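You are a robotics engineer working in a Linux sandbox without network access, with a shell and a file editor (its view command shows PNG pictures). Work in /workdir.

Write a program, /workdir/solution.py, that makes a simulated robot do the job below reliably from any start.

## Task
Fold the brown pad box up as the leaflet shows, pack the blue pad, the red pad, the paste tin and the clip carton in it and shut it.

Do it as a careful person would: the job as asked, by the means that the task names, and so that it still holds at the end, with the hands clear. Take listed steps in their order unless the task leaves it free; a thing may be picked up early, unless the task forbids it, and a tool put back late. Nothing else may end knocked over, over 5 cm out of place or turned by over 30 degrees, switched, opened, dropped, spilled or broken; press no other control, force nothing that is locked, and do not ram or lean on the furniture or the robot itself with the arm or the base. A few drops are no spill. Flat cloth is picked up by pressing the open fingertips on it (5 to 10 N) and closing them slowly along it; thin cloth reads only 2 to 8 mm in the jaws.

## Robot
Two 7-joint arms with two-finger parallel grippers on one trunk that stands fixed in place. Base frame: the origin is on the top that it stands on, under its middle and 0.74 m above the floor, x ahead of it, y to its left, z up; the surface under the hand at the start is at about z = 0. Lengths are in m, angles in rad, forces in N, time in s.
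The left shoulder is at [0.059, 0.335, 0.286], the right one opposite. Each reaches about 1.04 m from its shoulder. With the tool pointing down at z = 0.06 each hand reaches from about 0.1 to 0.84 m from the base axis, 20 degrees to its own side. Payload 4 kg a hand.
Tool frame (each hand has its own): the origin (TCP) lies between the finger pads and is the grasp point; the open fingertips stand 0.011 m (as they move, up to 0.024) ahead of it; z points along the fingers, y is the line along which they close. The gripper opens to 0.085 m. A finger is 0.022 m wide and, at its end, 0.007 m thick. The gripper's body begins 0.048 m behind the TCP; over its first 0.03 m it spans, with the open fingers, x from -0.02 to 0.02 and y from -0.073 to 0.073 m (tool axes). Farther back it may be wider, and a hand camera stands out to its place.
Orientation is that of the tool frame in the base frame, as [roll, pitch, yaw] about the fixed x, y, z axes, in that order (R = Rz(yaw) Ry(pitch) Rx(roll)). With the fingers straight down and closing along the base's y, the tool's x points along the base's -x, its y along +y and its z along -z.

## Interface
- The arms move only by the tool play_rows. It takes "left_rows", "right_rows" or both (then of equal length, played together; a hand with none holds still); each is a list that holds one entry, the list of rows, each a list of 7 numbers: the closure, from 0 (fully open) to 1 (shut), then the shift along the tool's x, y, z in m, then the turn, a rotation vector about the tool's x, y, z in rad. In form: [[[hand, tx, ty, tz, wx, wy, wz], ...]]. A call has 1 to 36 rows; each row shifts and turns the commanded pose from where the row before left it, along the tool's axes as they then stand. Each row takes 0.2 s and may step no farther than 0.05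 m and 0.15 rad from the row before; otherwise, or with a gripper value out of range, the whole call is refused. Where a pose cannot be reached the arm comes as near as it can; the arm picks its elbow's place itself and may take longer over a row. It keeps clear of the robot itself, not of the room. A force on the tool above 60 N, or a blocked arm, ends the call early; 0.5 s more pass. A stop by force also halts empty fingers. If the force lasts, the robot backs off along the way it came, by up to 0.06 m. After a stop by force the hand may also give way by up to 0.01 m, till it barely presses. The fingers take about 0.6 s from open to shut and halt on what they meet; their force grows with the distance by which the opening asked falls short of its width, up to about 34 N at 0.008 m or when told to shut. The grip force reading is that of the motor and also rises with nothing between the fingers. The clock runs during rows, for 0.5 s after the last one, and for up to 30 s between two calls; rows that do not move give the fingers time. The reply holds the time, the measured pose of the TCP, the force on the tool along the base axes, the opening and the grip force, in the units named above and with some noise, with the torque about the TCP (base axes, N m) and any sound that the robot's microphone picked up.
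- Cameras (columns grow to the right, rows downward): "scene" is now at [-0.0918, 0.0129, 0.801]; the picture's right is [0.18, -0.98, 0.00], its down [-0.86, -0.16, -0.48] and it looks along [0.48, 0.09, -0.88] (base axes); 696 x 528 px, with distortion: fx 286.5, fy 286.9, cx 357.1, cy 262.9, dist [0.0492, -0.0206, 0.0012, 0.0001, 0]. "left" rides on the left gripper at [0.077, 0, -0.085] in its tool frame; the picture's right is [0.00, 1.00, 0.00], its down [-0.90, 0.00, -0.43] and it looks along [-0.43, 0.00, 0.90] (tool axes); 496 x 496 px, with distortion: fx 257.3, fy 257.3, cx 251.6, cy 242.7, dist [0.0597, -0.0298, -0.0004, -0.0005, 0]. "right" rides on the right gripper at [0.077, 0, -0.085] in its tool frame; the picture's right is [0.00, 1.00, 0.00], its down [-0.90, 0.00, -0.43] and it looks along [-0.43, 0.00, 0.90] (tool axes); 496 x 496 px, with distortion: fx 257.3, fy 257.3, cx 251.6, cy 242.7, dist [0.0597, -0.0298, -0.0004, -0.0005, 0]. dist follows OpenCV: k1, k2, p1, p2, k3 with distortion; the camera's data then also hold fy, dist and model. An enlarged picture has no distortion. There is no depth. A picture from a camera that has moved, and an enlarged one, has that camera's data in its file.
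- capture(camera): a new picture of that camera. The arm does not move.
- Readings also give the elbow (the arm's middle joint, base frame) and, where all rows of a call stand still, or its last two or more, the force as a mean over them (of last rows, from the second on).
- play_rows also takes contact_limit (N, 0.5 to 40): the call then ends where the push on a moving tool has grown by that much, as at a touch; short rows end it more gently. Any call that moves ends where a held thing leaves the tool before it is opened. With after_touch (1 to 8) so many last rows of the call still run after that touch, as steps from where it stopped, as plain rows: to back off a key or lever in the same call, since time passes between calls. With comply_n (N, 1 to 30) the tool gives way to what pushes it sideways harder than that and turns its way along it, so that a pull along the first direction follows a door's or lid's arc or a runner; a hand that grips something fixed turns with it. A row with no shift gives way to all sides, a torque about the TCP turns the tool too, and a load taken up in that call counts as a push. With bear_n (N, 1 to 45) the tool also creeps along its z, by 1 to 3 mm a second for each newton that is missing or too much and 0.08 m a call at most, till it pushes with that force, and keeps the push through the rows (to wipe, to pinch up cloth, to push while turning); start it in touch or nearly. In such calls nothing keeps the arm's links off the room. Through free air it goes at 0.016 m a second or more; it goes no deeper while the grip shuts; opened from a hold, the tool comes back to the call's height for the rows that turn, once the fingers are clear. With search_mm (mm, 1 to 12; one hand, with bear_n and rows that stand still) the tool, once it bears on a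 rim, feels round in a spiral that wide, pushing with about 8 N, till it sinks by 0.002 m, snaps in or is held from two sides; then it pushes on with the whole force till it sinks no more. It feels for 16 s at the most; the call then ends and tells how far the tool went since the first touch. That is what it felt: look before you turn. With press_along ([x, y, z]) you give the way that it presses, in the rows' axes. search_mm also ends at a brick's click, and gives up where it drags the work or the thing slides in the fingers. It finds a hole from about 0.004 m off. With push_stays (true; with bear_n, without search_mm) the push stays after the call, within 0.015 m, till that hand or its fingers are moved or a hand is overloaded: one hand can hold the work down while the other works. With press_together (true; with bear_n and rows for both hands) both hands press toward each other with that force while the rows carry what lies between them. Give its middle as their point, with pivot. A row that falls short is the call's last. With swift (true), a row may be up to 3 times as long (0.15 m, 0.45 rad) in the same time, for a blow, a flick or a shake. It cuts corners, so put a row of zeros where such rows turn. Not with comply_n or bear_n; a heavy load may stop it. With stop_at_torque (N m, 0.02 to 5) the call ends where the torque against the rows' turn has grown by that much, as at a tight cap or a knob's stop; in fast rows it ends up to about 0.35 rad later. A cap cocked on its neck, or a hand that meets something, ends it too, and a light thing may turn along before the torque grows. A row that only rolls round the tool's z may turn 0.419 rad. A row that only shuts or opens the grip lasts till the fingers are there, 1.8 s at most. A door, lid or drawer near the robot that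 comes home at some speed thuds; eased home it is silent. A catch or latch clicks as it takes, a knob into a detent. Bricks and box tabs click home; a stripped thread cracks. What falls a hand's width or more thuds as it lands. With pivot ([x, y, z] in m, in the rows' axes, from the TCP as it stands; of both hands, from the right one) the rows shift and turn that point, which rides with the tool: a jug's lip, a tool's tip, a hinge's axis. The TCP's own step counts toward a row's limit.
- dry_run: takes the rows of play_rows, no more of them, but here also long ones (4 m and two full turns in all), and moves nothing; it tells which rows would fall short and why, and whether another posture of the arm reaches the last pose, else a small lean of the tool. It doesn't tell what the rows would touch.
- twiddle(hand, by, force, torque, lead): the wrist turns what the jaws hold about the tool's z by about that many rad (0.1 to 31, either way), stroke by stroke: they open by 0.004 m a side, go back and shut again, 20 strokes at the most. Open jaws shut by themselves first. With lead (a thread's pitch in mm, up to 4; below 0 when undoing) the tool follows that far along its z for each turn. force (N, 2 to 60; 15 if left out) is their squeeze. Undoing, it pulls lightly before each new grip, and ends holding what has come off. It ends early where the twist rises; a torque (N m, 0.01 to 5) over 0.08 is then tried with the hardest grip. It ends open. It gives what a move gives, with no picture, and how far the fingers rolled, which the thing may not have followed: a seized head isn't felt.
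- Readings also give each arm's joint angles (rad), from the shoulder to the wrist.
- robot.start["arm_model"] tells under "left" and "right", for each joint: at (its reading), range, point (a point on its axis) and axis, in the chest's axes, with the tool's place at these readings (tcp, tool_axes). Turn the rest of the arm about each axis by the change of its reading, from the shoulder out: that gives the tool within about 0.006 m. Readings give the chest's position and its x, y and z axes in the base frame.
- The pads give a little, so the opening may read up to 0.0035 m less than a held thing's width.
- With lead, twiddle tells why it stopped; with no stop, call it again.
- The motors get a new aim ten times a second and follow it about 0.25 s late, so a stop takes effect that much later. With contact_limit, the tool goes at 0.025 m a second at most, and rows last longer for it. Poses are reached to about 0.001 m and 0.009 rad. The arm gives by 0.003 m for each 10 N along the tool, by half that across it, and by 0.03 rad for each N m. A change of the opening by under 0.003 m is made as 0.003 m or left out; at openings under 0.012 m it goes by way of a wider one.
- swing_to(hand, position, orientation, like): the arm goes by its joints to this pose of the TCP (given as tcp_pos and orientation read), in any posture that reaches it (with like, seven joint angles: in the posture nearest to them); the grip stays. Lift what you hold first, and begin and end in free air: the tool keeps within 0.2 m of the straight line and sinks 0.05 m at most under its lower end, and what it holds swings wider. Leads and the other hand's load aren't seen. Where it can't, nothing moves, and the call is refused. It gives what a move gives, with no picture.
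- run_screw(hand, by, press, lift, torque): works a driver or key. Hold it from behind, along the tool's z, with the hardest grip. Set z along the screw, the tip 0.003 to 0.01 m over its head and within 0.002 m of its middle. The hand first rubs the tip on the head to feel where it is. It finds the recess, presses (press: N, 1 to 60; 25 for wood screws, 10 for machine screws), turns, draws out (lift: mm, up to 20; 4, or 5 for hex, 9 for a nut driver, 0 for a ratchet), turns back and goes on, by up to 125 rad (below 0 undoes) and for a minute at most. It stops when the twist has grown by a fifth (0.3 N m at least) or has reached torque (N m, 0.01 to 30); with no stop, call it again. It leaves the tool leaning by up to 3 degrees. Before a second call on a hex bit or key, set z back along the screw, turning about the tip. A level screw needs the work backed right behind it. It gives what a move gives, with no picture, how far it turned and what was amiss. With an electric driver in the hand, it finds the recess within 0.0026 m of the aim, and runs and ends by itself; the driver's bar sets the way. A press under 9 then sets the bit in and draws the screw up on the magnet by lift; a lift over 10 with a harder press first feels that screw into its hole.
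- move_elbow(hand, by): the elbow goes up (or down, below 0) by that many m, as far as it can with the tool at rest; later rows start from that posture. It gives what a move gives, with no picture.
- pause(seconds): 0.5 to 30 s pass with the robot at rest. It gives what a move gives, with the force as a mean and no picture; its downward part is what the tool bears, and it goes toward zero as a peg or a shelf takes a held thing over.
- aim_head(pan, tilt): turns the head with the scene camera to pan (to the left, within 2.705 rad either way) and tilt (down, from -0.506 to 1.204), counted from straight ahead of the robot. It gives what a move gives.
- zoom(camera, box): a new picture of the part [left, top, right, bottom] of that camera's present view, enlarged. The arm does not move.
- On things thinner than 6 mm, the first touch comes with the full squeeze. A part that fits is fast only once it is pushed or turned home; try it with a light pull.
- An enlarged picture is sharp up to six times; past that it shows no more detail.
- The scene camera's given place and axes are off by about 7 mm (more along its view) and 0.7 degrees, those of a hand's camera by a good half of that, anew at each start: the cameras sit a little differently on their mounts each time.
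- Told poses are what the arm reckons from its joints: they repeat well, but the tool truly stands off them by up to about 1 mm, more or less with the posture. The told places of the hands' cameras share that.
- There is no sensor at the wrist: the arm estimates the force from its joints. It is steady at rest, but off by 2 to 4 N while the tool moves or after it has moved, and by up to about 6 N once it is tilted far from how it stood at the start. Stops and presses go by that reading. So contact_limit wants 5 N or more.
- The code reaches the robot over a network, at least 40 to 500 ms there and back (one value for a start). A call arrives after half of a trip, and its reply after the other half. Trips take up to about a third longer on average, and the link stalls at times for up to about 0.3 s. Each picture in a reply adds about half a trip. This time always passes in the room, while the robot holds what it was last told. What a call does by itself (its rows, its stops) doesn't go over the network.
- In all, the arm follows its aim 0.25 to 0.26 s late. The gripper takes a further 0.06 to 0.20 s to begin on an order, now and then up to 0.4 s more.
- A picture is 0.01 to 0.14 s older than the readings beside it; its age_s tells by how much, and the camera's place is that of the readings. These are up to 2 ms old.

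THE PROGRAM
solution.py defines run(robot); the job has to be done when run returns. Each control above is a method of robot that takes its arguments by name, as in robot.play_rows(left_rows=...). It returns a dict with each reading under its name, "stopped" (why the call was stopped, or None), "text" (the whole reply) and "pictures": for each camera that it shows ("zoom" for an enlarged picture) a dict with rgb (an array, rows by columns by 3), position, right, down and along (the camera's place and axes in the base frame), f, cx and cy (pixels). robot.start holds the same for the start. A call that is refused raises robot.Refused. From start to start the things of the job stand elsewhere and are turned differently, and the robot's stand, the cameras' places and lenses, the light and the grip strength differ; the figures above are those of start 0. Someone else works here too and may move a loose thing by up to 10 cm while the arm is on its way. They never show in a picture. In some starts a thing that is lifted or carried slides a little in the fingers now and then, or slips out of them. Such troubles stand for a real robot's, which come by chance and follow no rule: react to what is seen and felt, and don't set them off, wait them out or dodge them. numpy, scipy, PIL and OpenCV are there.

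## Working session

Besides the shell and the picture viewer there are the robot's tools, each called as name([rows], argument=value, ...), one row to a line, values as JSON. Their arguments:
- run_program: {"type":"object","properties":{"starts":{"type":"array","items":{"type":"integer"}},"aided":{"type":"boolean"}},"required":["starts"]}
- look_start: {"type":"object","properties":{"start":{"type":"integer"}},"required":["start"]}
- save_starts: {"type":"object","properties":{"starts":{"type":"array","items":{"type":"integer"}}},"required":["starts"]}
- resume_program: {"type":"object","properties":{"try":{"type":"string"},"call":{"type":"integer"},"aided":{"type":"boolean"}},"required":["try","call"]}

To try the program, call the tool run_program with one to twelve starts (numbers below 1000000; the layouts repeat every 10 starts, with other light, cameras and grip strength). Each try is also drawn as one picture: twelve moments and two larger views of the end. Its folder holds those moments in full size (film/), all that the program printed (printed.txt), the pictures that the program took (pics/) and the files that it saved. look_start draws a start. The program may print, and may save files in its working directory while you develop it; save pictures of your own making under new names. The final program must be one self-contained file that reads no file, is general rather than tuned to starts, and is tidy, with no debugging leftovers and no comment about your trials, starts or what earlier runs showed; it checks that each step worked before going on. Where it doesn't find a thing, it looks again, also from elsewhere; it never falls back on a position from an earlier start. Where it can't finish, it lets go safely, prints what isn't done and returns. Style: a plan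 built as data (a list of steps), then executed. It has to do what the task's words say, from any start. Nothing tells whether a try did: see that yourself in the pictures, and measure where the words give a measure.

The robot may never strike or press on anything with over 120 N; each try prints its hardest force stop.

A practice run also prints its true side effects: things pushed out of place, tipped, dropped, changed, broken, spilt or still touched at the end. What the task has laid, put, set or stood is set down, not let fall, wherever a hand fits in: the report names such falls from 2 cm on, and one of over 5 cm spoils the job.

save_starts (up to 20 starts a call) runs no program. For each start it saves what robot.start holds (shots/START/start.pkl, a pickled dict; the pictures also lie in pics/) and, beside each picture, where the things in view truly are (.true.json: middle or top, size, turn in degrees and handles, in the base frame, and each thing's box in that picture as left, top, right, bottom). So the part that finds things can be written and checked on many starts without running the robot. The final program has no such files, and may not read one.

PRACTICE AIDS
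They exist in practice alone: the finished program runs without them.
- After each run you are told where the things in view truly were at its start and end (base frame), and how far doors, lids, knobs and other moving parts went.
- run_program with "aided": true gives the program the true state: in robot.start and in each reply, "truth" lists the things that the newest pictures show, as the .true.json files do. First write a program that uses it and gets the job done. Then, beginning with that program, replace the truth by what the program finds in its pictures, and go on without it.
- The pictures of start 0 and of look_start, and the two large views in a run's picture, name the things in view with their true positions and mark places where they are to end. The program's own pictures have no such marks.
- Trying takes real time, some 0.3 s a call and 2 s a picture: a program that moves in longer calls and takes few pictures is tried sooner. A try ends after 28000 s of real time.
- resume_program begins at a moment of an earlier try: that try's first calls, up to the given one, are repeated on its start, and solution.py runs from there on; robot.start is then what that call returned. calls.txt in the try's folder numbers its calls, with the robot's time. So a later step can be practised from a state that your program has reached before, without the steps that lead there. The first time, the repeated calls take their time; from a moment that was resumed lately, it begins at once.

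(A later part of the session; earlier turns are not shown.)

```bash
cd /workdir; sed -n 345,590p src/d_strokes.py
```

```text
class Raise(Stroke):
    """Pinch a standing flap and draw the wall that carries it up by it."""

    over, opening, aside = 100, 0.045, 0.0

    def __init__(self):
        self.stages = [self.folds(a) for a in (0, self.over / 2, self.over)]

    def keys(self, axes, place):
        return [self.closing(axes, place, 1)] + [self.pinching(axes, place, a) for a in (self.over / 2, self.over)]

    def closing(self, axes, place, share):
        """The jaws astride the flap, which at first may lean aside."""
        pose = self.pinching(axes, place, 0, share * self.opening)
        return pose._replace(at=pose.at + AHEAD * share * self.aside)

    def pinching(self, axes, place, angle, opening=0.0):
        start, now = (ORIGIN.folded(self.folds(a)) for a in (0, angle))
        axes = now.frame(self.carrier)[0] @ start.frame(self.carrier)[0].T @ axes
        return Pose(now.at(*self.spot(place), self.carrier) - axes[:, 2] * SHUT_REACH, axes, opening)

    def work(self, hand, helper):
        hand.move(hand.keys[1], step=0.025)
        hand.move(*[self.closing(hand.axes, hand.place, share) for share in (0.75, 0.5, 0.3, 0.1, 0, 0, 0)])
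        hand.move(*[self.pinching(hand.axes, hand.place, a) for a in np.linspace(0, self.over, 13)])
        hand.move(*[self.pinching(hand.axes, hand.place, a) for a in np.linspace(0.9, 0.6, 4) * self.over])
        self.let_go(hand)

    def let_go(self, hand):
        hand.grip(0.04)
        hand.withdraw(0.04)


class RaiseFront(Raise):
    moving, spots, carrier, opening, aside = FRONT_PARTS, MIDDLE_SPOTS, "inner", 0.056, 0.015
    result = {"front": 45, "rim": 50}

    def choices(self):
        return [(penalty, axes, place) for place in (0, 0.03, -0.03, 0.06, -0.06)
                for penalty, axes in square_leans(AHEAD, SIDEWAYS[:5], (0,), (1, 3))]

    def twist(self, place, spots):
        return ((spots[:, 1] - place) / 0.12) ** 2 + (0.064 - spots[:, 0]) * 8

    def folds(self, angle):
        return {"front": angle, "rim": 90 - 0.85 * angle}

    def spot(self, place):
        return 0.131, place, CARD / 2

    def done(self, folds):
        return folds["front"] > 30 and folds["rim"] + folds["inner"] > 30


class RaiseBack(Raise):
    moving, carrier, fair, over = LID_PARTS, "lid", 2.0, 76
    result = {"back": 25, "lid": 0}

    def choices(self):
        return [((lean + 28) ** 2 / 900 + (8 - tilt) / 20, turn(AHEAD, rad(tilt * side)) @ axes, side)
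                for side in (1, -1) for tilt in (8, 0) for lean in (-55, -45, -35, -25, -15, -5)
                for _, axes in square_leans(LEFT, (lean,), (0,), (1, 3))]

    def twist(self, place, spots):
        return ((spots[:, 1] - 0.05 * place) / 0.12) ** 2 + (spots[:, 0] + 0.064) * 8

    def folds(self, angle):
        return {"back": angle, "lid": -0.2 * angle}

    def spot(self, place):
        return -0.175, place * 0.1123, 0.019


class Pinch(Stroke):
    """One finger holds the front wall up while the other brings the inner wall down and its tabs home."""

    moving, spots = FRONT_PARTS, REAR_SPOTS
    hold = 38
    result = locks = {**dict.fromkeys(("front", "left side", "right side", "left front ear", "right front ear"), 89.5),
                      "rim": 81, "inner": 98}
    stages = [{}, {"front": 90}, {"front": 90, "rim": 100}, result]
    # (v, z) of the outer fingertip, outward lean, opening
    path = [(0.118, 0.022, 36, 0.085), (0.085, 0.03, 36, 0.085), (0.064, 0.037, 36, 0.085), (0.064, 0.037, 36, 0.043),
            (0.064, 0.034, 22, 0.038), (0.064, 0.028, 7, 0.033), (0.064, 0.018, 0, 0.029), (0.0645, 0.0045, 0, 0.029)]

    def choices(self):
        return [(penalty + abs(place), axes, place) for place in (0, 0.03, -0.03)
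                for penalty, axes in square_leans(AHEAD, SIDEWAYS[:5], (0,), (1, 3))]

    def twist(self, place, spots):
        return ((spots[:, 1] - place) / (0.06 - spots[:, 0])) ** 2

    @staticmethod
    def astride(axes, place, v, z, lean, opening):
        axes = turn(LEFT, rad(lean)) @ axes
        front = axes[:, 1] * np.sign(axes[0, 1])
        tip = np.array([v, place, z + FINGER_HALF_WIDTH * abs(axes[2, 0])])
        return Pose(tip - front * opening / 2 - axes[:, 2] * reach(opening), axes, opening)

    def keys(self, axes, place):
        return [self.astride(axes, place, *self.path[k]) for k in (0, 2, 5, 7)]

    def work(self, hand, helper):
        def astride(*spot):
            return self.astride(hand.axes, hand.place, *spot)

        hand.move(hand.keys[1])
        for a, b in zip(self.path, self.path[1:]):
            hand.move(*[astride(*spot) for spot in np.linspace(a, b, 7)[1:]])
        hand.move(*[astride(0.0655, 0.005, 0, opening) for opening in (0.026, 0.023, 0.02)])
        # The tabs rub hard on the base, so the arm helps the jaws by pulling away from the hand that holds.
        home = astride(0.0655, 0.005, 0, 0.01)._replace(opening=0)
        away = unit([0.06 - helper.place[0], hand.place - helper.place[1], 0])
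        for pull in (0, 0.008, 0.016, 0.023, 0.029, 0.035):
            hand.move(*[home._replace(at=home.at + away * pull)] * 3, step=0.005)
            if hand.opening() < 0.012 or hand.force() @ away < -36:
                break
        hand.move(home, step=0.005)
        hand.grip(0.035)
        # Without the click of its tabs the inner wall springs back, and would hang on a finger.
        if "click" not in hand.rig.reading["text"]:
            self.let_go(hand)

    def let_go(self, hand):
        hand.grip(FULL_OPENING)

    def done(self, folds):
        return folds["front"] > 80 and folds["rim"] + folds["inner"] > 160


class Close(Stroke):
    """Shut fingers push the lid up and over from behind, back the rear wall, and at last press the lid home."""

    moving, hover = LID_PARTS, 0.17
    ajar = 62
    stages = [{}, {"back": 90}, {"back": 90, "lid": ajar}, {"back": 90, "lid": 80}, {"back": 90, "lid": 90}]
    result = {"back": 88, "lid": 92, "tuck": 87}
    meetings = ((slice(0, 4), 1), (3, 2), (4, 2), (4, 3), (5, 3))

    def choices(self):
        return [(penalty + 4 * abs(place), axes, place) for place in (0, 0.025, -0.025)
                for penalty, axes in square_leans(-AHEAD, SIDEWAYS[:5], (0, 10), (0, 2))]

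    def helper(self, box):
        return Tuck()

    def twist(self, place, spots):
        return 20 * np.abs(spots - place)

    def done(self, folds):
        """With the lid down, a flap that had not gone in would lie flat on a wall."""
        return folds["back"] > 80 and folds["lid"] > 85 and min(folds[name] for name in LID_PARTS[2:]) > 30

    @staticmethod
    def behind(axes, place, back, lid, off=0.0):
        """The tip behind the lid, near its end."""
        box = ORIGIN.folded({"back": back, "lid": lid})
        if back + lid < 90:
            return stylus(box.at(-0.2255, place, 0, "lid") - UP * 0.014 - AHEAD * off, axes, -AHEAD, UP)
        spot = box.at(np.interp(back + lid, (90, 110, 150), (-0.21, -0.205, -0.165)), place, -off, "lid")
        return edge_on(spot, axes, AHEAD, box.way(0, 0, -1, "lid"))

    @staticmethod
    def backing(axes, place, z, off=0.0):
        return stylus(np.array([-0.0655 - off, place, z]), axes, -AHEAD, UP)

    @staticmethod
    def pressing(axes, place, z):
        return stylus(np.array([-0.01, place, z]), axes, UP)

    def keys(self, axes, place):
        return ([self.behind(axes, place, *folds) for folds in ((18, 0, 0.032), (90, 0), (90, self.ajar))]
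                + [self.backing(axes, place, 0.028), self.pressing(axes, place, 0.056)])

    def settle(self, helper):
        near = Tuck.stopping(helper.axes, helper.place, 0.01)
        helper.move(hovering(near), near, helper.keys[1])

    def work(self, hand, helper):
        rear, front = (hand.axes, hand.place), (helper.axes, helper.place)
        # The tip starts low, so that it draws the lid up: the least push toward the hinge would buckle it.
        back, lid = max(hand.job.box.folds["back"] - 6, 10), hand.job.box.folds["lid"]
        hand.move(hand.keys[1], self.behind(*rear, back, lid, 0.032), step=0.02)
        hand.move(*[self.behind(*rear, a, lid, np.interp(a - back, (0, 15), (0.01, 0))) for a in np.linspace(back, 90, 13)],
                  *[self.behind(*rear, 90, a) for a in np.linspace(lid, 30, 6)[1:]], step=0.02)
        out = Tuck.stopping(*front, 0.06)
        helper.move(out)
        hand.move(*[self.behind(*rear, 90, a) for a in np.linspace(30, self.ajar, 10)])
        hand.job.glance([{}, {"back": 90, "lid": self.ajar}], ("tuck",), least=0.45)
        back, lid, tuck = (hand.job.box.folds[name] for name in LID_PARTS[:3])
        if back < 75 or lid > self.ajar + 15 or tuck < 20:
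            raise Stuck("the lid does not stand ready to be tucked in")
        over = Tuck.on_tuck(*front, self.ajar, tuck, 0.012)
        helper.move(out._replace(at=np.append(out.at[:2], over.at[2])), over,
                    Tuck.on_tuck(*front, self.ajar + 2, tuck + 10), step=0.015)
        hand.move(self.behind(*rear, 90, self.ajar, 0.008), self.backing(*rear, 0.08, 0.015),
                  self.backing(*rear, 0.028, 0.015), step=0.02)
        hand.move(self.backing(*rear, 0.028, -0.003), step=0.005)
        for spot in Tuck.path:
            helper.move(Tuck.on_tuck(*front, *spot), step=0.004)
        helper.shift(AHEAD * 0.001)
        hand.move(self.backing(*rear, 0.028, 0.006), self.backing(*rear, 0.075, 0.006),
                  self.pressing(*rear, 0.075), self.pressing(*rear, 0.056))
        helper.shift((0.03, 0, 0.005))
        hand.move(self.pressing(*rear, 0.043), step=0.002)
        hand.move(self.pressing(*rear, 0.055), step=0.003)


class Tuck(Stroke):
    """Shut fingers keep the tray from sliding, then fold the tuck in behind the front wall."""

    moving = LID_PARTS + FRONT_PARTS
    stages = [{}, {"back": 90, "lid": Close.ajar}, {"back": 90, "lid": 80}]
    # (lid, tuck, how far the tip is sent into the card)
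    path = [(64, 70, -0.002), (65, 85, -0.004), (66, 100, -0.006), (70, 102, -0.007), (74, 102, -0.007), (78, 100, -0.007)]

    def choices(self):
        return [(penalty / 4 + 4 * abs(place), axes, place) for place in (0, 0.025, -0.025)
                for penalty, axes in square_leans(AHEAD, SIDEWAYS[:3], (30,), (1, 3))]

    @staticmethod
    def stopping(axes, place, off=0.0):
        return edge_on(np.array([0.0655 + off, place, 0.025]), axes, -AHEAD, AHEAD)

    @staticmethod
    def on_tuck(axes, place, lid, tuck, off=0.0):
        box = ORIGIN.folded({"back": 90, "lid": lid, "tuck": tuck})
        return edge_on(box.at(-0.2425, place, -off, "tuck"), axes, -AHEAD, box.way(0, 0, -1, "tuck"))

    def keys(self, axes, place):
        return [self.stopping(axes, place), self.on_tuck(axes, place, Close.ajar, 45), self.on_tuck(axes, place, 78, 100)]



# ---------------------------------------------------------------- sliding the box and carrying things

def detour(start, via, goal, room, scale, count):
    """A short path of even steps, near a first guess, along which room(points) stays above zero as far as it can."""
    random = np.random.default_rng(0)
    blend = np.maximum(1 - np.abs(np.linspace(0, 4, 25)[:, None] - np.arange(5)), 0)
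    corners = np.array([start, (start + via) / 2, via, (via + goal) / 2, goal])
    for scatter in np.geomspace(0.07, 0.004, 40):
        trials = corners + blend[::6, 1:4] @ random.normal(0, scatter, (50, 3, len(start))) / scale
        trials[0] = corners
        paths = blend @ trials
```

```bash
cd /workdir; cat src/a_geom.py; cat src/f_run.py src/m1.py src/x_dev.py; cat dev/mkres.py; cat dev/ed.py; cat src/final.sh src/mk.sh
```

```text
"""Fold a die-cut mailer box, pack it and shut it with two arms."""
import itertools
import re
from collections import namedtuple

import cv2
import numpy as np
from scipy import fft, ndimage
from scipy.optimize import least_squares
from scipy.spatial import ConvexHull
from scipy.spatial.transform import Rotation

# ---------------------------------------------------------------- geometry

AHEAD, LEFT, UP = np.eye(3)
HANDS = ("left", "right")
OTHER = {"left": "right", "right": "left"}
rad = np.deg2rad
norm = np.linalg.norm


class Failed(Exception):
    """A step could not be done."""


class Stuck(Failed):
    """One try at a step went wrong."""


def unit(v):
    v = np.asarray(v, float)
    return v / np.maximum(norm(v, axis=-1, keepdims=True), 1e-12)


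def turn(axis, angle):
    return Rotation.from_rotvec(unit(axis) * angle).as_matrix()


def about(axis, angles):
    """Rotations about one axis by many angles."""
    k = np.cross(np.eye(3), axis)
    angles = angles[..., None, None]
    return np.eye(3) + np.sin(angles) * k + (1 - np.cos(angles)) * (k @ k)


def wrap(angle):
    return (angle + np.pi) % (2 * np.pi) - np.pi


def tool_axes(z, x):
    """Orientation with the fingers along z and the camera's side toward x."""
    z = unit(z)
    x = unit(x - z * (x @ z))
    return np.column_stack([x, np.cross(z, x), z])


def leaning(toward, degrees, camera):
    """Fingers down, the wrist tipped toward a level direction."""
    upright = tool_axes(-UP, camera)
    return turn(np.cross(UP, toward), rad(degrees)) @ upright


def level(angle):
    return np.array([np.cos(angle), np.sin(angle), 0.0])


def to_segment(points, a, b):
    along = np.clip((points - a) @ (b - a) / ((b - a) @ (b - a)), 0, 1)
    return norm(points - a - along[..., None] * (b - a), axis=-1)


def gap(centres, radii, others, other_radii):
    """Smallest gap between each set of spheres (..., n, 3) and some other spheres (m, 3)."""
    if not len(others) or not len(centres):
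        return np.full(centres.shape[:-2], 1.0)
    a, b = centres.reshape(-1, 3).astype(np.float32), others.astype(np.float32)
    square = (a * a).sum(1)[:, None] + (b * b).sum(1) - 2 * a @ b.T
    nearest = (np.sqrt(np.maximum(square, 0)) - np.float32(other_radii)).min(1)
    return (nearest.reshape(centres.shape[:-1]) - radii).min(-1)


def outside_by(hull, points):
    """How far points lie outside a level convex outline; below zero inside it."""
    return (points[..., :2] @ hull.equations[:, :2].T + hull.equations[:, 2]).max(-1)


def fill(outline, step):
    """Points along a convex outline and on a grid inside it."""
    outline = np.asarray(outline, float)
    points = [np.linspace(a, b, int(norm(b - a) / step) + 1, endpoint=False)
              for a, b in zip(outline, np.roll(outline, -1, 0))]
    low, high = outline.min(0), outline.max(0)
    axes = [np.linspace(a, b, int((b - a) / step) + 2)[1:-1] for a, b in zip(low, high)]
    points.append(np.array(list(itertools.product(*axes))).reshape(-1, 2))
    return np.vstack(points)


# ---------------------------------------------------------------- the box
# Flat coordinates of the blank: v toward the front wall, u to the left, from the middle of the base.

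CARD = 0.003
Panel = namedtuple("Panel", "parent hinge out outline")


def strip(v0, u0, v1, u1):
    return [(v0, -u0), (v1, -u1), (v1, u1), (v0, u0)]


def blank_panels():
    panels = {
        "base": Panel(None, (0, 0), (1, 0), strip(-0.064, 0.119, 0.064, 0.119)),
        "front": Panel("base", (0.064, 0), (1, 0), strip(0.064, 0.12, 0.1075, 0.12)),
        "rim": Panel("front", (0.1075, 0), (1, 0), strip(0.1075, 0.116, 0.1137, 0.116)),
        "inner": Panel("rim", (0.1137, 0), (1, 0), strip(0.1137, 0.116, 0.1545, 0.113)),
        "back": Panel("base", (-0.064, 0), (-1, 0), strip(-0.064, 0.119, -0.107, 0.119)),
        "lid": Panel("back", (-0.107, 0), (-1, 0), strip(-0.107, 0.1145, -0.2245, 0.1145)),
        "tuck": Panel("lid", (-0.2245, 0), (-1, 0), strip(-0.2245, 0.109, -0.259, 0.098)),
    }
    for name, s in (("left", 1), ("right", -1)):
        def mirrored(*corners):
            return [(v, s * u) for v, u in corners]
        side = name + " side"
        panels[side] = Panel("base", (0, s * 0.119), (0, s), mirrored(
            (-0.061, 0.119), (0.061, 0.119), (0.061, 0.161), (-0.061, 0.161)))
        panels[name + " front ear"] = Panel(side, (0.061, s * 0.119), (1, 0), mirrored(
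            (0.061, 0.122), (0.116, 0.122), (0.116, 0.15), (0.096, 0.1595), (0.061, 0.1595)))
        panels[name + " back ear"] = Panel(side, (-0.061, s * 0.119), (-1, 0), mirrored(
            (-0.061, 0.122), (-0.1105, 0.122), (-0.1105, 0.15), (-0.09, 0.1595), (-0.061, 0.1595)))
        panels[name + " wing"] = Panel("lid", (-0.1775, s * 0.1145), (0, s), mirrored(
            (-0.112, 0.1145), (-0.217, 0.1145), (-0.2035, 0.149), (-0.151, 0.149), (-0.135, 0.141), (-0.121, 0.1285)))
    return panels


PANELS = blank_panels()
PANEL_POINTS = {name: fill(panel.outline, 0.02) for name, panel in PANELS.items()}


def apart(a, b):
    """How far two places of the box differ, as the way that its corners would have to go."""
    return norm(a[..., :2] - b[..., :2], axis=-1) + 0.2 * np.abs(wrap(a[..., 2] - b[..., 2]))


def scattered(points, places):
    """Points of the box, for many places of it."""
    return points @ np.swapaxes(about(UP, places[..., 2]), -1, -2) + places[..., None, :] * [1, 1, 0]


class Box:
    """Where the box lies (x, y, heading of its front) and how far each crease is folded, in degrees."""

    def __init__(self, place, folds=None):
        self.place = np.array(place, float)
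        self.folds = dict(dict.fromkeys(PANELS, 0.0), **(folds or {}))

    def moved(self, place):
        return Box(place, self.folds)

    def folded(self, folds):
        return Box(self.place, dict(self.folds, **folds))

    def frame(self, name="base"):
        """Rotation and shift that take a panel's flat coordinates to the robot's base frame."""
        panel = PANELS[name]
        if panel.parent is None:
            return turn(UP, self.place[2]), np.array([self.place[0], self.place[1], 0.0])
        rotation, shift = self.frame(panel.parent)
        hinge = np.array([*panel.hinge, CARD / 2])
        fold = turn(np.cross([*panel.out, 0], UP), rad(self.folds[name]))
        return rotation @ fold, shift + rotation @ (hinge - fold @ hinge)

    def at(self, v, u, z=0.0, name="base"):
        rotation, shift = self.frame(name)
        return rotation @ np.array([v, u, z]) + shift

    def way(self, v, u, z=0.0, name="base"):
        return self.frame(name)[0] @ np.array([v, u, z], float)

    def local(self, point):
        rotation, shift = self.frame()
        return (point - shift) @ rotation

    def spread(self, name, flat, z=CARD / 2):
        rotation, shift = self.frame(name)
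        return np.column_stack([flat, np.full(len(flat), z)]) @ rotation.T + shift

    def points(self, without=()):
        return np.vstack([self.spread(name, flat) for name, flat in PANEL_POINTS.items() if name not in without])

    def standing(self, without=()):
        points = self.points(without)
        return points[points[:, 2] > 0.008]




def run(robot):
    job = Job(robot)
    remaining = list(PLAN)
    try:
        job.prepare()
        while remaining:
            job.do(remaining[0][1])
            print("Done:", remaining.pop(0)[0])
    except Exception as trouble:  # whatever it is, the hands are still taken away
        print(f"Stopped: {trouble}")
        print("Not done:", "; ".join(name for name, _ in remaining))
    job.leave()
def run_(robot):
    job = Job(Spy(robot)); JOB.append(job)
    job.prepare()
    go_on(job, 0)
np.set_printoptions(precision=3, suppress=True, linewidth=170)
import time, sys
NAMES = {'front': 'front wall', 'rim': 'wall top', 'inner': 'inner wall', 'back': 'back wall', 'lid': 'lid', 'tuck': 'lid flap'}
for a_, b_ in (('left', 'right'), ('right', 'left')):
    NAMES.update({a_ + ' side': b_ + ' side', a_ + ' front ear': b_ + ' front ear', a_ + ' back ear': b_ + ' back ear', a_ + ' wing': b_ + ' lid wing'})
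TRUTH = {}
KNOWN = {}
MUTE = set()
class Spy:
    def __init__(s, robot):
        s._r = robot; s.Refused = robot.Refused; s.start = dict(robot.start); s.calls = 0; s.t = robot.start['t']
        if 'arm_model' not in s.start: s.start['arm_model'] = MODEL; s.start['chest position'] = [0, 0, 0.2858]
        s.note(s.start)
    def note(s, r):
        for t in r.get('truth', []) or []: TRUTH[t['name'].replace('brown pad box ', '')] = t
        if r.get('stopped'): print('   STOP', r['stopped'])
        if 't' in r: s.t = r['t']
        for l in r.get('text', '').split('\n'):
            if l and not l.startswith(('t:', 'left_', 'right_', 'chest', 'head', 'every row', 'stopped in', 'stops so far')) and 'fall short' not in l and 'joints allow' not in l and l != 'taken' and 'of its own' not in l: print('    >>', l[:150])
        return r
    def __getattr__(s, k):
        f = getattr(s._r, k)
        def g(**kw):
            s.calls += 1
            try: r = s.note(f(**kw))
            except s.Refused as e: print('   refused', k, e); raise
            if k == 'swing_to':
                d = np.abs(np.array(r[kw['hand'] + '_joint angles']) - kw['like']).max()
                if d > 0.15: print('   swing off like by %.2f' % d, np.array(r[kw['hand'] + '_joint angles']), np.array(kw['like']))
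            if k == 'pause' and 0: pass
            if k == 'dry_run' and 'fall short' in r['text']: print('   dry', r['text'][:260])
            return r
        return g
def true_box():
    t = TRUTH['brown pad box']; a = rad(t['yaw'] - 90)
    if 'left side' in TRUTH and 'right side' in TRUTH:
        l, r = np.array(TRUTH['right side']['pivot']), np.array(TRUTH['left side']['pivot'])
        b = np.arctan2(l[1] - r[1], l[0] - r[0]) - np.pi / 2
        if abs(wrap(2 * (b - a))) < rad(3): a = b
    return Box([*t['centre'][:2], a], dict(KNOWN, **{k: TRUTH[n]['now'] for k, n in NAMES.items() if n in TRUTH}))
def true_things():
    return {k: Thing(np.array([*TRUTH[k]['centre'][:2], TRUTH[k]['foot_top_z'][0]]), rad(TRUTH[k]['yaw'])) for k in ('blue pad', 'red pad', 'paste tin', 'clip carton') if k in TRUTH}
SHORT = {'front': 'F', 'rim': 'R', 'inner': 'I', 'back': 'B', 'lid': 'L', 'tuck': 'T', 'left side': 'lS', 'right side': 'rS', 'left front ear': 'lfe', 'right front ear': 'rfe', 'left back ear': 'lbe', 'right back ear': 'rbe', 'left wing': 'lW', 'right wing': 'rW'}
JOB = []
def fs(b): return ' '.join('%s%.0f' % (s, b.folds[k]) for k, s in SHORT.items() if abs(b.folds[k]) > 1 and k not in MUTE)
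def show(rig, hand, what):
    b = true_box() if TRUTH else JOB[0].box; R = b.frame()[0]
    print('  %-7s' % what, fs(b) if TRUTH or what in ('REST', 'END') else '', '| lag', np.round(rig.lag(hand) @ R * 1e3).astype(int), 'F', np.round(rig.force(hand) @ R).astype(int),
          'w%.0f' % (rig.measured(hand).opening * 1e3), '| %.3f %.3f %.0f' % (*b.place[:2], np.rad2deg(b.place[2])), '#%d %.0fs' % (rig.robot.calls, rig.robot.t))
def err(b, t):
    d = t.local(b.at(0, 0)); return np.array([d[0] * 1e3, d[1] * 1e3, np.rad2deg(wrap(b.place[2] - t.place[2]))]).round(1)
def check(job, best, views, loose=(), fits=(), scores=()):
    c = clearness(best, views); e = err(best, true_box()) if TRUTH else np.zeros(3); KNOWN.update(best.folds)
    if loose or c < 0.6 or norm(e[:2]) > 2 or abs(e[2]) > 0.8 or apart(best.place, job.box.place) > 0.012:
        print('   SEE %.2f' % c, 'err', e, 'moved %.3f' % apart(best.place, job.box.place), *['| %s %.0f' % ([round(f.folds[k]) for k in loose], s) for f, s in zip(fits, scores) if loose and s > max(scores) - 30], '#%d' % job.rig.robot.calls)
def check_thing(job, name, views, found, middle, radius):
    note(job, views, 'thing', (name, middle.at, radius, middle.heading))
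    t = true_things().get(name)
    print('   THING', name[:4], 'r%.2f' % radius, ['%.2f' % a for a, _ in found[:3]], *([((found[0][1].at - t.at) * 1e3).round(0), '%.0f' % np.rad2deg(wrap(2 * (found[0][1].heading - t.heading)) / 2)] if t and found else [found[0][1].at] if found else []), '#%d' % job.rig.robot.calls)

def true_board():
    c = np.array([TRUTH[k]['centre'] for k in ('blue pad', 'red pad', 'paste tin', 'clip carton')]); d = c[0] - c[-1]
    l = np.abs((GROUND - c.mean(0)) @ turn(UP, np.arctan2(d[1], d[0])))
    return (l[..., 1] < 0.075) & (l[..., 0] < 0.17)
import pickle
def keep(name, obj):
    pickle.dump(obj, open(name + '.pkl', 'wb'))
def snap(rig, tag, box=None, cams=('scene', 'left', 'right')):
    pics = {}
    for c in cams:
        if c == 'scene' and box is not None: r = rig.call('zoom', camera=c, box=box); pics[c] = r['pictures']['zoom']
        else: r = rig.call('capture', camera=c); pics[c] = r['pictures'][c]
    keep('snap_%03d_%s' % (rig.robot.calls, tag), dict(pics=pics, truth=dict(TRUTH), reading={k: v for k, v in rig.reading.items() if k not in ('pictures', 'truth', 'text')}, model=rig.robot.start['arm_model']))
    return pics
def proj(pic, P):
    P = np.asarray(P, float) - pic['position']; z = P @ pic['along']
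    return np.stack([pic['f'] * (P @ pic['right']) / z + pic['cx'], pic['f'] * (P @ pic['down']) / z + pic['cy']], -1)

def state_of(job):
    return dict(things={k: t and (t.at.tolist(), float(t.heading)) for k, t in job.things.items()}, packed={k: (t.at.tolist(), float(t.heading)) for k, t in job.packed.items()},
                places=[p.tolist() for p in job.places.values()], bench=job.rig.bench and (job.rig.bench.wood, job.rig.bench.things, job.rig.bench.board))
def note(job, views, tag, judged):
    import copy
    rig = job.rig
    pics = [(v.camera, dict(v.picture, rgb=cv2.imencode('.png', v.picture['rgb'])[1])) for v in views]
    keep('snap_%04d_%s' % (rig.robot.calls, tag), dict(pics=pics, truth=copy.deepcopy(TRUTH), judged=judged, place=job.box.place, folds=job.box.folds, body=rig.shape(), step=getattr(job, 'doing', None),
         mounts=copy.deepcopy(job.eyes.mounts), casts=dict(job.eyes.casts), firm=dict(job.firm), state=state_of(job), reading={k: v for k, v in rig.reading.items() if k not in ('pictures', 'truth', 'text')}))

def resumed(robot, blob):
    import base64, zlib
    s = pickle.loads(zlib.decompress(base64.b64decode(blob))); st = s['state']
    robot = Spy(robot); job = Job(robot); JOB.append(job); robot.calls = s['call']
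    job.box = Box(s['place'], s['folds']); KNOWN.update(s['folds']); job.firm = s['firm']; job.rig.bench = Bench(*st['bench'])
    job.eyes.mounts, job.eyes.casts = s['mounts'], s['casts']
    job.things = {k: Thing(np.array(a), h) for k, (a, h) in st['things'].items()}; job.packed = {k: Thing(np.array(a), h) for k, (a, h) in st['packed'].items()}
    job.places = dict(zip([x for _, x in PLAN], map(np.array, st['places']))); job.place = job.box.place
    job.eyes.scene = job.eyes.view('scene')
    return job
def go_on(job, first, last=17):
    for k, (name, step) in enumerate(PLAN):
        if first <= k <= last:
            print('==', k, name, '#%d' % job.rig.robot.calls); job.doing = k
            job.do(step)
        if k <= last: MUTE.update(p for p in getattr(step, 'result', ()) if 'wing' in p or k == 8)
        if k == 8 <= last: MUTE.update(('left back ear', 'right back ear'))
    job.leave()
    job.look(); MUTE.clear(); show(job.rig, 'left', 'END')
def run(robot):
    try: run_(robot)
    except Exception as e:
        import traceback; traceback.print_exc(limit=-2, file=sys.stdout)
    print('-' * 1800)
"""mkres.py RUN CALL 'code' : solution.py that goes on from a call of a run"""
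import sys,glob,pickle,zlib,base64,os
run,call,code=sys.argv[1],int(sys.argv[2]),sys.argv[3]
f=[g for g in sorted(glob.glob(f'/workdir/runs/{run}/snap_*look.pkl')) if int(g.split('snap_')[1][:4])<=call+int(os.environ.get('AHEAD',0))][-1]
s=pickle.load(open(f,'rb')); s={k:s[k] for k in ('place','folds','firm','mounts','casts','state')}; s['call']=call
open('/workdir/src/mr.py','w').write('def run_(robot):\n    job = resumed(robot, %r); rig = job.rig\n'%base64.b64encode(zlib.compress(pickle.dumps(s))).decode()+''.join('    '+l+'\n' for l in code.split('\n')))
print(f); os.system('sh /workdir/src/mk.sh mr')
def sub(p,*pairs):
    p='/workdir/src/'+p; s=open(p).read()
    for a,b in pairs:
        assert s.count(a)==1,(p,a,s.count(a))
        s=s.replace(a,b)
    open(p,'w').write(s)
def between(p,a,b,new):
    p='/workdir/src/'+p; s=open(p).read(); i=s.index(a); j=s.index(b,i) if b else len(s)
    open(p,'w').write(s[:i]+new+s[j:])
cd /workdir/src; cat a_geom.py b_arm.py c_rig.py c_sight.py d_strokes.py e_job.py f_run.py | grep -v '#D$' | python3 ../dev/tidy.py > ../solution.py; python3 -m py_compile ../solution.py; wc -l ../solution.py; date
cd /workdir/src; cat a_geom.py b_arm.py c_rig.py c_sight.py d_strokes.py ../dev/model.py x_dev.py e_job.py $1.py > ../solution.py; python3 -m py_compile ../solution.py; date
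```

```bash
cd /workdir; cat src/c_rig.py
```

```text
# ---------------------------------------------------------------- moving the arms

POSTURES = np.array([[-2.95, -0.5, -1.8, 0.6, -2.95, -1.95, -2.95], [2.95, 1.5, 1.8, 2.48, 2.95, 1.95, 2.95]])
TUCKED = np.array([0, -0.3, 0, 2.25, 0, 1.19, 0])
RAISED = np.array([0, 0.15, 0, 1.65, 0, 1.34, 0])


class Rig:
    """The robot, with the poses that its hands were last told to take."""

    def __init__(self, robot):
        self.robot = robot
        self.reading = robot.start
        chest = np.array(robot.start["chest position"])
        self.arms = {hand: Arm(robot.start["arm_model"][hand], chest) for hand in HANDS}
        self.aim = {hand: self.measured(hand) for hand in HANDS}
        self.random = np.random.default_rng(0)
        self.bench = None

    def call(self, control, **arguments):
        reply = getattr(self.robot, control)(**arguments)
        if "left_tcp_pos" in reply:
            self.reading = reply
        return reply

    def measured(self, hand):
        axes = Rotation.from_euler("xyz", self.reading[hand + "_orientation"]).as_matrix()
        opening = float(np.clip(self.reading[hand + "_gripper_width"], 0, FULL_OPENING))
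        return Pose(np.array(self.reading[hand + "_tcp_pos"], float), axes, opening * (opening > 0.002))

    def settle(self, hand):
        """Go on from where the hand has come to stand."""
        self.aim[hand] = self.measured(hand)._replace(opening=self.aim[hand].opening)
        return self.aim[hand]

    def force(self, hand):
        return np.array(self.reading[hand + "_contact_force"], float)

    def joints(self, hand):
        return np.array(self.reading[hand + "_joint angles"], float)

    def body(self, hand):
        return self.arms[hand].spheres(self.joints(hand), self.aim[hand].opening)

    def shape(self):
        """Spheres round the whole robot but its head."""
        posts = MAST[:-1] + [arm.column for arm in self.arms.values()]
        parts = [(np.linspace(a, b, 24)[:22], np.full(22, r)) for a, b, r in posts] + [self.body(hand) for hand in HANDS]
        return np.vstack([centres for centres, _ in parts]), np.concatenate([radii for _, radii in parts]) + 0.012

    def lag(self, hand):
        """How far the hand stands from where it was sent."""
        return self.measured(hand).at - self.aim[hand].at

    @staticmethod
    def between(start, poses, step):
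        """The poses with others put in, so that each is one row from the one before."""
        path = []
        for pose in poses:
            spin = Rotation.from_matrix(start.axes.T @ pose.axes).as_rotvec()
            count = max(1, int(np.ceil(max(norm(pose.at - start.at) / step, norm(spin) / 0.14))))
            for f in np.arange(1, count + 1) / count:
                path.append(Pose(start.at + (pose.at - start.at) * f,
                                 start.axes @ Rotation.from_rotvec(spin * f).as_matrix(),
                                 start.opening + (pose.opening - start.opening) * f))
            start = pose
        return path

    @staticmethod
    def rows(start, path):
        return [[[closure(b.opening), *map(float, (b.at - a.at) @ a.axes),
                  *map(float, Rotation.from_matrix(a.axes.T @ b.axes).as_rotvec())]
                 for a, b in zip([start] + path, path)]]

    def play(self, poses, step=0.04, carrying=False, **options):
        """Take each hand through its poses; tells whether that ran to its end.

        Card that slides out of half-open fingers also stops the robot, which matters only when carrying."""
        paths = {hand: self.between(self.aim[hand], list(poses[hand]), step) for hand in poses}
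        length = max(map(len, paths.values()))
        paths = {hand: path + path[-1:] * (length - len(path)) for hand, path in paths.items()}
        rows = {hand + "_rows": self.rows(self.aim[hand], path[:36]) for hand, path in paths.items()}
        reply = self.call("play_rows", **rows, **options)
        stopped = reply["stopped"] or ""
        row = re.search(r"row (\d+)", stopped)
        played = int(row[1]) if row else min(length, 36)
        self.aim.update({hand: path[played - 1] for hand, path in paths.items()})
        if stopped:
            aims = dict(self.aim)
            for hand in HANDS:
                self.settle(hand)
            if carrying or "held thing" not in stopped:
                return False
            strayed = [hand for hand in HANDS if hand in paths or norm(aims[hand].at - self.aim[hand].at) > 0.002]
            self.play({hand: [aims[hand]] for hand in strayed}, 0.008)
        return played == length or self.play({hand: path[played:] for hand, path in paths.items()}, step, carrying, **options)

    def move(self, hand, *poses, **options):
        return self.play({hand: poses}, **options)

    def shift(self, hand, by, **options):
        return self.move(hand, self.aim[hand]._replace(at=self.aim[hand].at + by), **options)

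    def grip(self, hand, opening):
        if abs(opening - self.aim[hand].opening) > 0.001:
            self.move(hand, self.aim[hand]._replace(opening=opening))

    def reaches(self, poses):
        """Whether each arm can follow its poses from the posture that it has."""
        reply = self.robot.dry_run(**{hand + "_rows": self.rows(self.aim[hand], list(poses[hand])) for hand in poses})
        return "fall short" not in reply["text"]

    def rise(self, *hands):
        for hand in hands + hands[:-1]:
            pose = hovering(self.aim[hand])
            if pose.at[2] > self.aim[hand].at[2] + 0.005:
                self.move(hand, pose)
                if norm(self.lag(hand)) > 0.004:
                    self.settle(hand)

    def clearance(self, hand, joints, obstacles):
        """The room round an arm that travels through these postures."""
        arm, other = self.arms[hand], self.arms[OTHER[hand]]
        centres, radii = arm.spheres(joints, self.aim[hand].opening)
        n = len(HAND_RADII)
        folded = norm(centres[..., :n, None, :] - centres[..., None, n:n + 5:2, :], axis=-1).min(-1) - radii[:n] - LINK_RADII[0]
        return np.min([to_capsules(centres, radii, MAST + [other.column]), arm.fence(centres),
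                       to_capsules(centres[..., :n, :], radii[:n], [arm.column]), folded.min(-1),
                       norm(centres[..., n - 1, :2] - arm.shoulder[:2], axis=-1) - 0.11,
                       gap(centres, radii, *self.body(OTHER[hand])) - 0.012, (centres[..., 2] - radii).min(-1) - 0.05,
                       gap(centres[..., :n, :], radii[:n], obstacles[obstacles[:, 2] > 0.045], 0.005),
                       self.bench.room(centres, radii)], 0)

    def route(self, hand, goal, obstacles):
        """Postures to pass through on a clear way to the goal, or None."""
        start = self.joints(hand)
        at_start, at_goal = self.clearance(hand, np.array([start, goal]), obstacles)

        def clear(a, b):
            a, b = np.broadcast_arrays(np.atleast_2d(a), b)
            good = np.arange(len(a))
            for samples in (3, 22):
                joints = a[good, None] + (b - a)[good, None] * np.linspace(0, 1, samples + 1)[1:, None]
                wanted = np.minimum(at_start + 0.04 * np.abs(joints - start).max(-1),
                                    at_goal + 0.04 * np.abs(joints - goal).max(-1))
                if len(good):
                    good = good[(self.clearance(hand, joints, obstacles) > np.minimum(wanted, 0.025) - 0.005).all(1)]
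            return good

        if at_goal < -0.004:
            return None
        trees = [[[start]], [[goal]]]  # the ways found so far from each end
        for growth in range(24):
            near, far = (np.array([branch[-1] for branch in tree]) for tree in trees)
            lengths = norm(near[:, None] - far, axis=-1)
            lengths *= self.random.uniform(1, 2, lengths.shape)
            i, j = np.unravel_index(np.argsort(lengths, None)[:200], lengths.shape)
            joined = [trees[0][i[n]] + trees[1][j[n]][::-1] for n in clear(near[i], far[j])]
            if joined:
                rest, route = min(joined, key=lambda way: norm(np.diff(way, axis=0), axis=1).sum()), []
                while len(rest) > 1:
                    rest = rest[1 + max(clear(rest[0], np.array(rest[1:])), default=0):]
                    route.append(rest[0])
                return route
            for tree, tips in zip(trees, (near, far)):
                vias = self.scatter(start, goal, 0.2 + 0.1 * (growth % 6))
                parents = (norm(vias[:, None] - tips, axis=-1) * self.random.uniform(1, 1.5, (len(vias), len(tips)))).argmin(1)
                vias += (tips[parents] - vias) * self.random.uniform(-0.5, 0.9, (len(vias), 1)).clip(0)
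                tree += [tree[parents[n]] + [vias[n]] for n in clear(tips[parents], vias)]
        return None

    def scatter(self, start, goal, spread, count=150):
        """Postures between two others, more or less drawn in."""
        vias = start + (goal - start) * self.random.uniform(0, 1, (count, 7))
        drawn = np.array([TUCKED, RAISED])[self.random.integers(2, size=count)]
        flipped = np.abs(vias[:, 4]) > 1.6
        drawn[flipped, 4:6] = np.column_stack([2.9 * np.sign(vias[:, 4]), -drawn[:, 5]])[flipped]
        vias[:, 1:6] += (drawn - vias)[:, 1:6] * self.random.uniform(0, 1, (count, 1))
        return np.clip(vias + self.random.normal(0, spread, vias.shape) * [1, 0.5, 1, 0.5, 1, 1, 1], *POSTURES)

    def swing(self, hand, goal, pose=None, halvings=3):
        """Go straight by the joints, in hops short enough for swing_to to take the same way; tells whether it did."""
        arm, start = self.arms[hand], self.joints(hand)
        tcp, axes, points, _ = arm.forward(np.linspace(start, goal, 12))
        direct = (to_segment(tcp, tcp[0], tcp[-1] + 1e-6).max() < 0.1 and tcp[:, 2].min() > tcp[[0, -1], 2].min() - 0.03
                  and np.abs(goal - start)[:6].max() < 1.3)
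        if direct or not halvings:
            end = pose or Pose(tcp[-1], axes[-1], 0)
            try:
                reply = self.call("swing_to", hand=hand, position=end.at.tolist(), like=goal.tolist(),
                                  orientation=Rotation.from_matrix(end.axes).as_euler("xyz").tolist())
            except self.robot.Refused:
                print('    room', self.clearance(hand, np.array([start, goal]), np.zeros((0, 3))), start, goal)  #D
                if halvings < 3:
                    return False
            else:
                end = self.measured(hand) if reply["stopped"] else end
                self.aim[hand] = end._replace(opening=self.aim[hand].opening)
                return not reply["stopped"] and norm(self.reading[hand + "_elbow"] - points[-1, 3]) < 0.04
        return self.swing(hand, (start + goal) / 2, None, halvings - 1) and self.swing(hand, goal, pose, halvings - 1)

    def make_room(self, hand, obstacles):
        """Ease a hand away from whatever it stands close to."""
        joints = self.joints(hand) + self.random.normal(0, 0.06, (200, 7))
        room = self.clearance(hand, np.vstack([joints, self.joints(hand)]), obstacles)
        tcp, axes, _, _ = self.arms[hand].forward(joints)
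        room[:-1] -= np.maximum(self.aim[hand].at[2] - tcp[:, 2], 0)
        if room[-1] < 0.008 and room.argmax() < len(joints):
            self.move(hand, Pose(tcp[room.argmax()], axes[room.argmax()], self.aim[hand].opening))

    def travel(self, hand, joints, obstacles, pose=None):
        """Bring an arm through free air to a posture, which is that of the pose if one is given."""
        self.rise(hand)
        if pose and np.abs(joints - self.joints(hand)).max() < 0.03:
            return self.move(hand, pose._replace(opening=self.aim[hand].opening))
        for _ in range(3):
            route = self.route(hand, joints, obstacles)
            if route is None:
                return False
            if all(self.swing(hand, via) for via in route[:-1]) and self.swing(hand, joints, pose):
                return True
            self.make_room(hand, obstacles)
        return False

    def stand_aside(self, hand, centres, obstacles, room=0.08):
        """Take an arm the shortest way to where it is well clear of these points."""
        arm, now = self.arms[hand], self.joints(hand)
        self.rise(hand)
        if gap(*self.body(hand), centres, 0.05) > room:
            return True
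        joints = np.array([[pan, *shape[1:6], roll] for pan in np.linspace(-2.9, 2.9, 21) for shape in (TUCKED, RAISED)
                           for roll in np.clip(now[6] + np.array([-1.5, 0, 1.5]), -2.9, 2.9)])
        cost = (np.abs(joints - now) @ [1, 0.5, 0.3, 0.3, 0.2, 0.2, 0.2]
                + tightness(self.clearance(hand, joints, obstacles) - 0.01)
                + 60 * np.maximum(room - gap(*arm.spheres(joints, self.aim[hand].opening), centres, 0.05), 0))
        return any(self.travel(hand, joints[n], obstacles) for n in np.argsort(cost)[:9:2] if np.isfinite(cost[n]))

    def take_places(self, wanted, obstacles):
        """Bring each hand over the start of its way, in an order that keeps them apart; an idle arm stands aside."""
        self.rise(*HANDS)
        swept = {way.hand: way.centres.reshape(-1, 3) for way in wanted}
        for hand in set(HANDS) - set(swept):
            self.stand_aside(hand, swept[OTHER[hand]], obstacles)
        waiting = {way.hand: way for way in wanted}
        for attempt in range(4):
            for hand in [*waiting, *waiting][:2 * len(waiting) - 1]:
                if hand in waiting and self.travel(hand, waiting[hand].joints, obstacles, waiting[hand].start):
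                    del waiting[hand]
            if not waiting:
                return self.play({way.hand: [way.start] for way in wanted})
            way = list(waiting.values())[attempt % len(waiting)]
            passage = self.arms[way.hand].spheres(np.linspace(self.joints(way.hand), way.joints, 8), 0.0)[0]
            self.stand_aside(OTHER[way.hand], passage.reshape(-1, 3), obstacles, 0.1 + 0.05 * attempt)
            waiting = {way.hand: way, **{other.hand: other for other in wanted}}
        return False

    def bear(self, hand, push, idle=None):
        """Lower a hand that stands on or just over the work till it presses with about that force."""
        depth = 0.004 + push / 5000 if idle is None else 0.002
        idle = self.force(hand)[2] if idle is None else idle
        for _ in range(5):
            self.shift(hand, -UP * depth, step=0.004)
            missing = push - (self.force(hand)[2] - idle)
            if missing < 0.12 * push:
                return True
            depth = min(missing / 2600, 0.006)
        return False
```

```bash
cd /workdir; ls runs | tail -8; grep -n "^==" runs/070_start200/printed.txt; sed -n '/^== 11/,/^== 12/p;/^== 17/,$p' runs/070_start200/printed.txt | grep -v "THING\|refused\|room" | cut -c1-170
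```

```text
069_start204
069_start205
070_start200
070_start203
071_start200
072_start200
073_start200
074_start200
30:== 0 fold the left side up #91
58:== 1 fold the right side up #132
74:== 2 turn the left front ear in #166
83:== 3 turn the right front ear in #186
92:== 4 turn the left back ear in #207
101:== 5 turn the right back ear in #227
110:== 6 crease the top of the front wall #249
126:== 7 raise the front wall #276
136:== 8 roll it over the ears till its tabs sit in the slots #300
158:== 9 fold the left wing of the lid up #336
174:== 10 fold the right wing of the lid up #368
192:== 11 fold the tuck of the lid up #400
208:== 12 raise the back wall #430
220:== 13 pack the blue pad #455
237:== 14 pack the red pad #486
252:== 15 pack the paste tin #517
269:== 16 pack the clip carton #547
285:== 17 shut the lid #578
== 11 fold the tuck of the lid up #400
  costs ['0.8', '0.9', '0.9']
   right z[ 0.    0.26 -0.97] x[-1.  0.  0.] -0.04 c0.3 left z[-0.26  0.   -0.97] x[ 1.   0.  -0.3] (-0.16, 0.04) c0.2
  sett1343  | lag [0 0 0] F [1 1 1] w0 | 0.387 -0.150 -42 #411 639s
  foll1452  | lag [-9  0  3] F [-12  -1   2] w0 | 0.390 -0.154 -44 #417 645s
  foll1452 T5 | lag [-10   0   0] F [-16  -2  -2] w0 | 0.392 -0.156 -44 #418 646s
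  foll1452 T6 | lag [-12   1   0] F [-17  -2  -2] w0 | 0.393 -0.157 -43 #419 647s
  foll1452 T17 | lag [-12   1   0] F [-18  -1  -3] w0 | 0.394 -0.158 -43 #420 648s
  foll1452 T37 | lag [-13   1   3] F [-19  -3   4] w0 | 0.394 -0.159 -43 #421 650s
  foll1452 T62 | lag [-8  1  3] F [-10  -2   6] w0 | 0.394 -0.159 -43 #422 651s
   beyond -0.003
  foll1452 T28 | lag [ 0 -1  0] F [1 0 0] w0 | 0.394 -0.159 -43 #423 652s
  foll1452 T77 | lag [-4  1  2] F [-5 -1  4] w0 | 0.394 -0.159 -43 #424 656s
  foll1452 T38 | lag [0 1 0] F [ 0 -1  0] w0 | 0.394 -0.159 -43 #425 658s
   SEE 0.79 err [-1.8  1.2  1.7] moved 0.008 | [40] 312 | [40] 309 | [40] 311 #430
  REST    T38 | lag [0 0 0] F [-1  0 -1] w0 | 0.392 -0.156 -44 #430 660s
== 12 raise the back wall #430
== 17 shut the lid #578
   packed [-0.029 -0.057  0.002] -451
   packed [-0.028  0.05   0.002] -270
   packed [0.025 0.056 0.002] -190
   packed [ 0.022 -0.036  0.002] -269
  costs ['1.4', '1.4', '1.5']
   left z[ 0.17  0.25 -0.95] x[-1.   0.  -0.2] -0.025 c0.6 right z[-0.5   0.22 -0.84] x[-0.  -1.  -0.3] -0.025 c0.8
  sett1728 B23 T38 | lag [1 0 0] F [2 1 0] w0 | 0.393 -0.157 -43 #603 900s
  work1734 B23 T38 | lag [0 0 0] F [-1  2  2] w0 | 0.392 -0.157 -43 #606 903s
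  work1735 B91 L27 T38 | lag [0 0 1] F [-1  1  4] w0 | 0.392 -0.157 -43 #607 907s
  work1738 B91 L27 T38 | lag [ 0 -1  0] F [ 0  0 -1] w0 | 0.392 -0.157 -43 #608 908s
  work1739 B91 L58 T38 | lag [ 1 -1  1] F [1 1 4] w0 | 0.392 -0.157 -43 #609 911s
   SEE 0.68 err [2.2 2.  0.4] moved 0.003 | [36] 205 | [32] 208 #612
  work1745 B91 L61 T47 | lag [0 0 1] F [1 1 1] w0 | 0.392 -0.157 -43 #613 918s
  work1747 B90 L61 T47 | lag [ 0 -1  0] F [1 2 1] w0 | 0.392 -0.157 -43 #614 920s
  work1749 B91 L61 T48 | lag [-2 -1  0] F [-4  1  1] w0 | 0.394 -0.158 -43 #615 922s
  work1751 B90 L65 T64 | lag [3 0 2] F [5 0 2] w0 | 0.394 -0.158 -43 #616 923s
  work1751 B87 L68 T76 | lag [3 0 1] F [7 1 3] w0 | 0.394 -0.158 -43 #617 925s
  work1751 B86 L69 T91 | lag [4 0 2] F [7 2 3] w0 | 0.394 -0.158 -43 #618 926s
  work1751 B85 L75 T93 | lag [5 0 2] F [9 0 3] w0 | 0.394 -0.158 -43 #619 927s
  work1751 B85 L78 T94 | lag [5 0 2] F [ 9 -1  3] w0 | 0.394 -0.158 -43 #620 928s
  work1751 B86 L81 T95 | lag [5 0 3] F [ 9 -2  7] w0 | 0.394 -0.158 -43 #621 929s
  work1753 B86 L81 T91 | lag [0 0 2] F [-2  2  5] w0 | 0.392 -0.156 -44 #623 932s
  work1756 B87 L91 T88 | lag [3 0 4] F [2 2 5] w0 | 0.392 -0.156 -44 #625 934s
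  work1757 B87 L91 T88 | lag [0 0 0] F [-1  2  1] w0 | 0.392 -0.156 -44 #626 936s
   SEE 0.74 err [1.1 3.1 0.3] moved 0.005 | [87, 92, 87, 101, 97] 337 | [87, 91, -49, 100, 85] 307 | [87, 96, 61, 97, 94] 328 #631
  REST    B87 L91 T88 | lag [0 0 0] F [0 0 1] w0 | 0.392 -0.156 -44 #631 938s
   SEE 0.76 err [-0.2  3.5 -0.1] moved 0.003 #636
  END     F89 R81 I98 B87 L91 T88 lS89 rS89 lfe90 rfe90 lbe82 rbe89 lW95 rW94 | lag [0 0 0] F [1 1 0] w0 | 0.392 -0.156 -44 #636 954s
--------------------------------------------------------------------------------------------------------------------------------------------------------------------------
```

```bash
cd /workdir; for r in runs/068_* runs/070_start203 runs/06[4-7]_*; do echo $r $(sed -n '/^== 11/,/^== 12/p' $r/printed.txt | grep -a "beyond\|REST\|foll" | sed 's/|.*//' | tr -s ' ' | sed 's/foll[0-9]*//;s/ B[0-9-]* / /;s/beyond \(.\{7\}\)[0-9]*/b\1/' | tr '\n' ',' | cut -c1-200); done 2>/dev/null
```

```text
runs/068_start103 T2 , T10 , T11 , T24 , T44 , T27 , beyond -0.003, T27 , T91 , T46 , REST T46 ,
runs/068_start109 , , , T12 , T25 , T61 , beyond -0.003, T27 , T90 , T45 , REST T45 ,
runs/068_start118 , T6 , T6 , T17 , T35 , T56 , beyond -0.003, T24 , T91 , T46 , REST T46 ,
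runs/068_start122 , , , T10 , T25 , T59 , beyond -0.003, T26 , T92 , T46 , REST T46 ,
runs/068_start131 , , , T10 , T24 , T59 , beyond -0.003, T27 , T90 , T46 , REST T46 ,
runs/068_start139 , , , T9 , T22 , T57 , beyond -0.003, T25 , T91 , T46 , REST T46 ,
runs/070_start203 T1 , T9 , T9 , T23 , T40 , T51 , beyond -0.003, T28 , T90 , T46 , REST T46 ,
runs/065_start100
runs/065_start107 T2 , T10 , T11 , T23 , T42 , T31 , beyond -0.003, T28 , T90 , T46 , REST T46 ,
runs/065_start115 , T9 , T10 , T23 , T41 , T62 , beyond -0.003, T28 , T89 , T45 , REST T45 ,
runs/065_start116 , , , T10 , T25 , T60 , beyond -0.003, T27 , T90 , T46 , REST T46 ,
runs/065_start124 , , , T10 , T25 , T59 , beyond -0.003, T27 , T91 , T46 , REST T46 ,
runs/065_start49 , , , T9 , T23 , T61 , beyond -0.003, T27 , T91 , T46 , REST T46 ,
runs/066_start100
runs/067_start100
```

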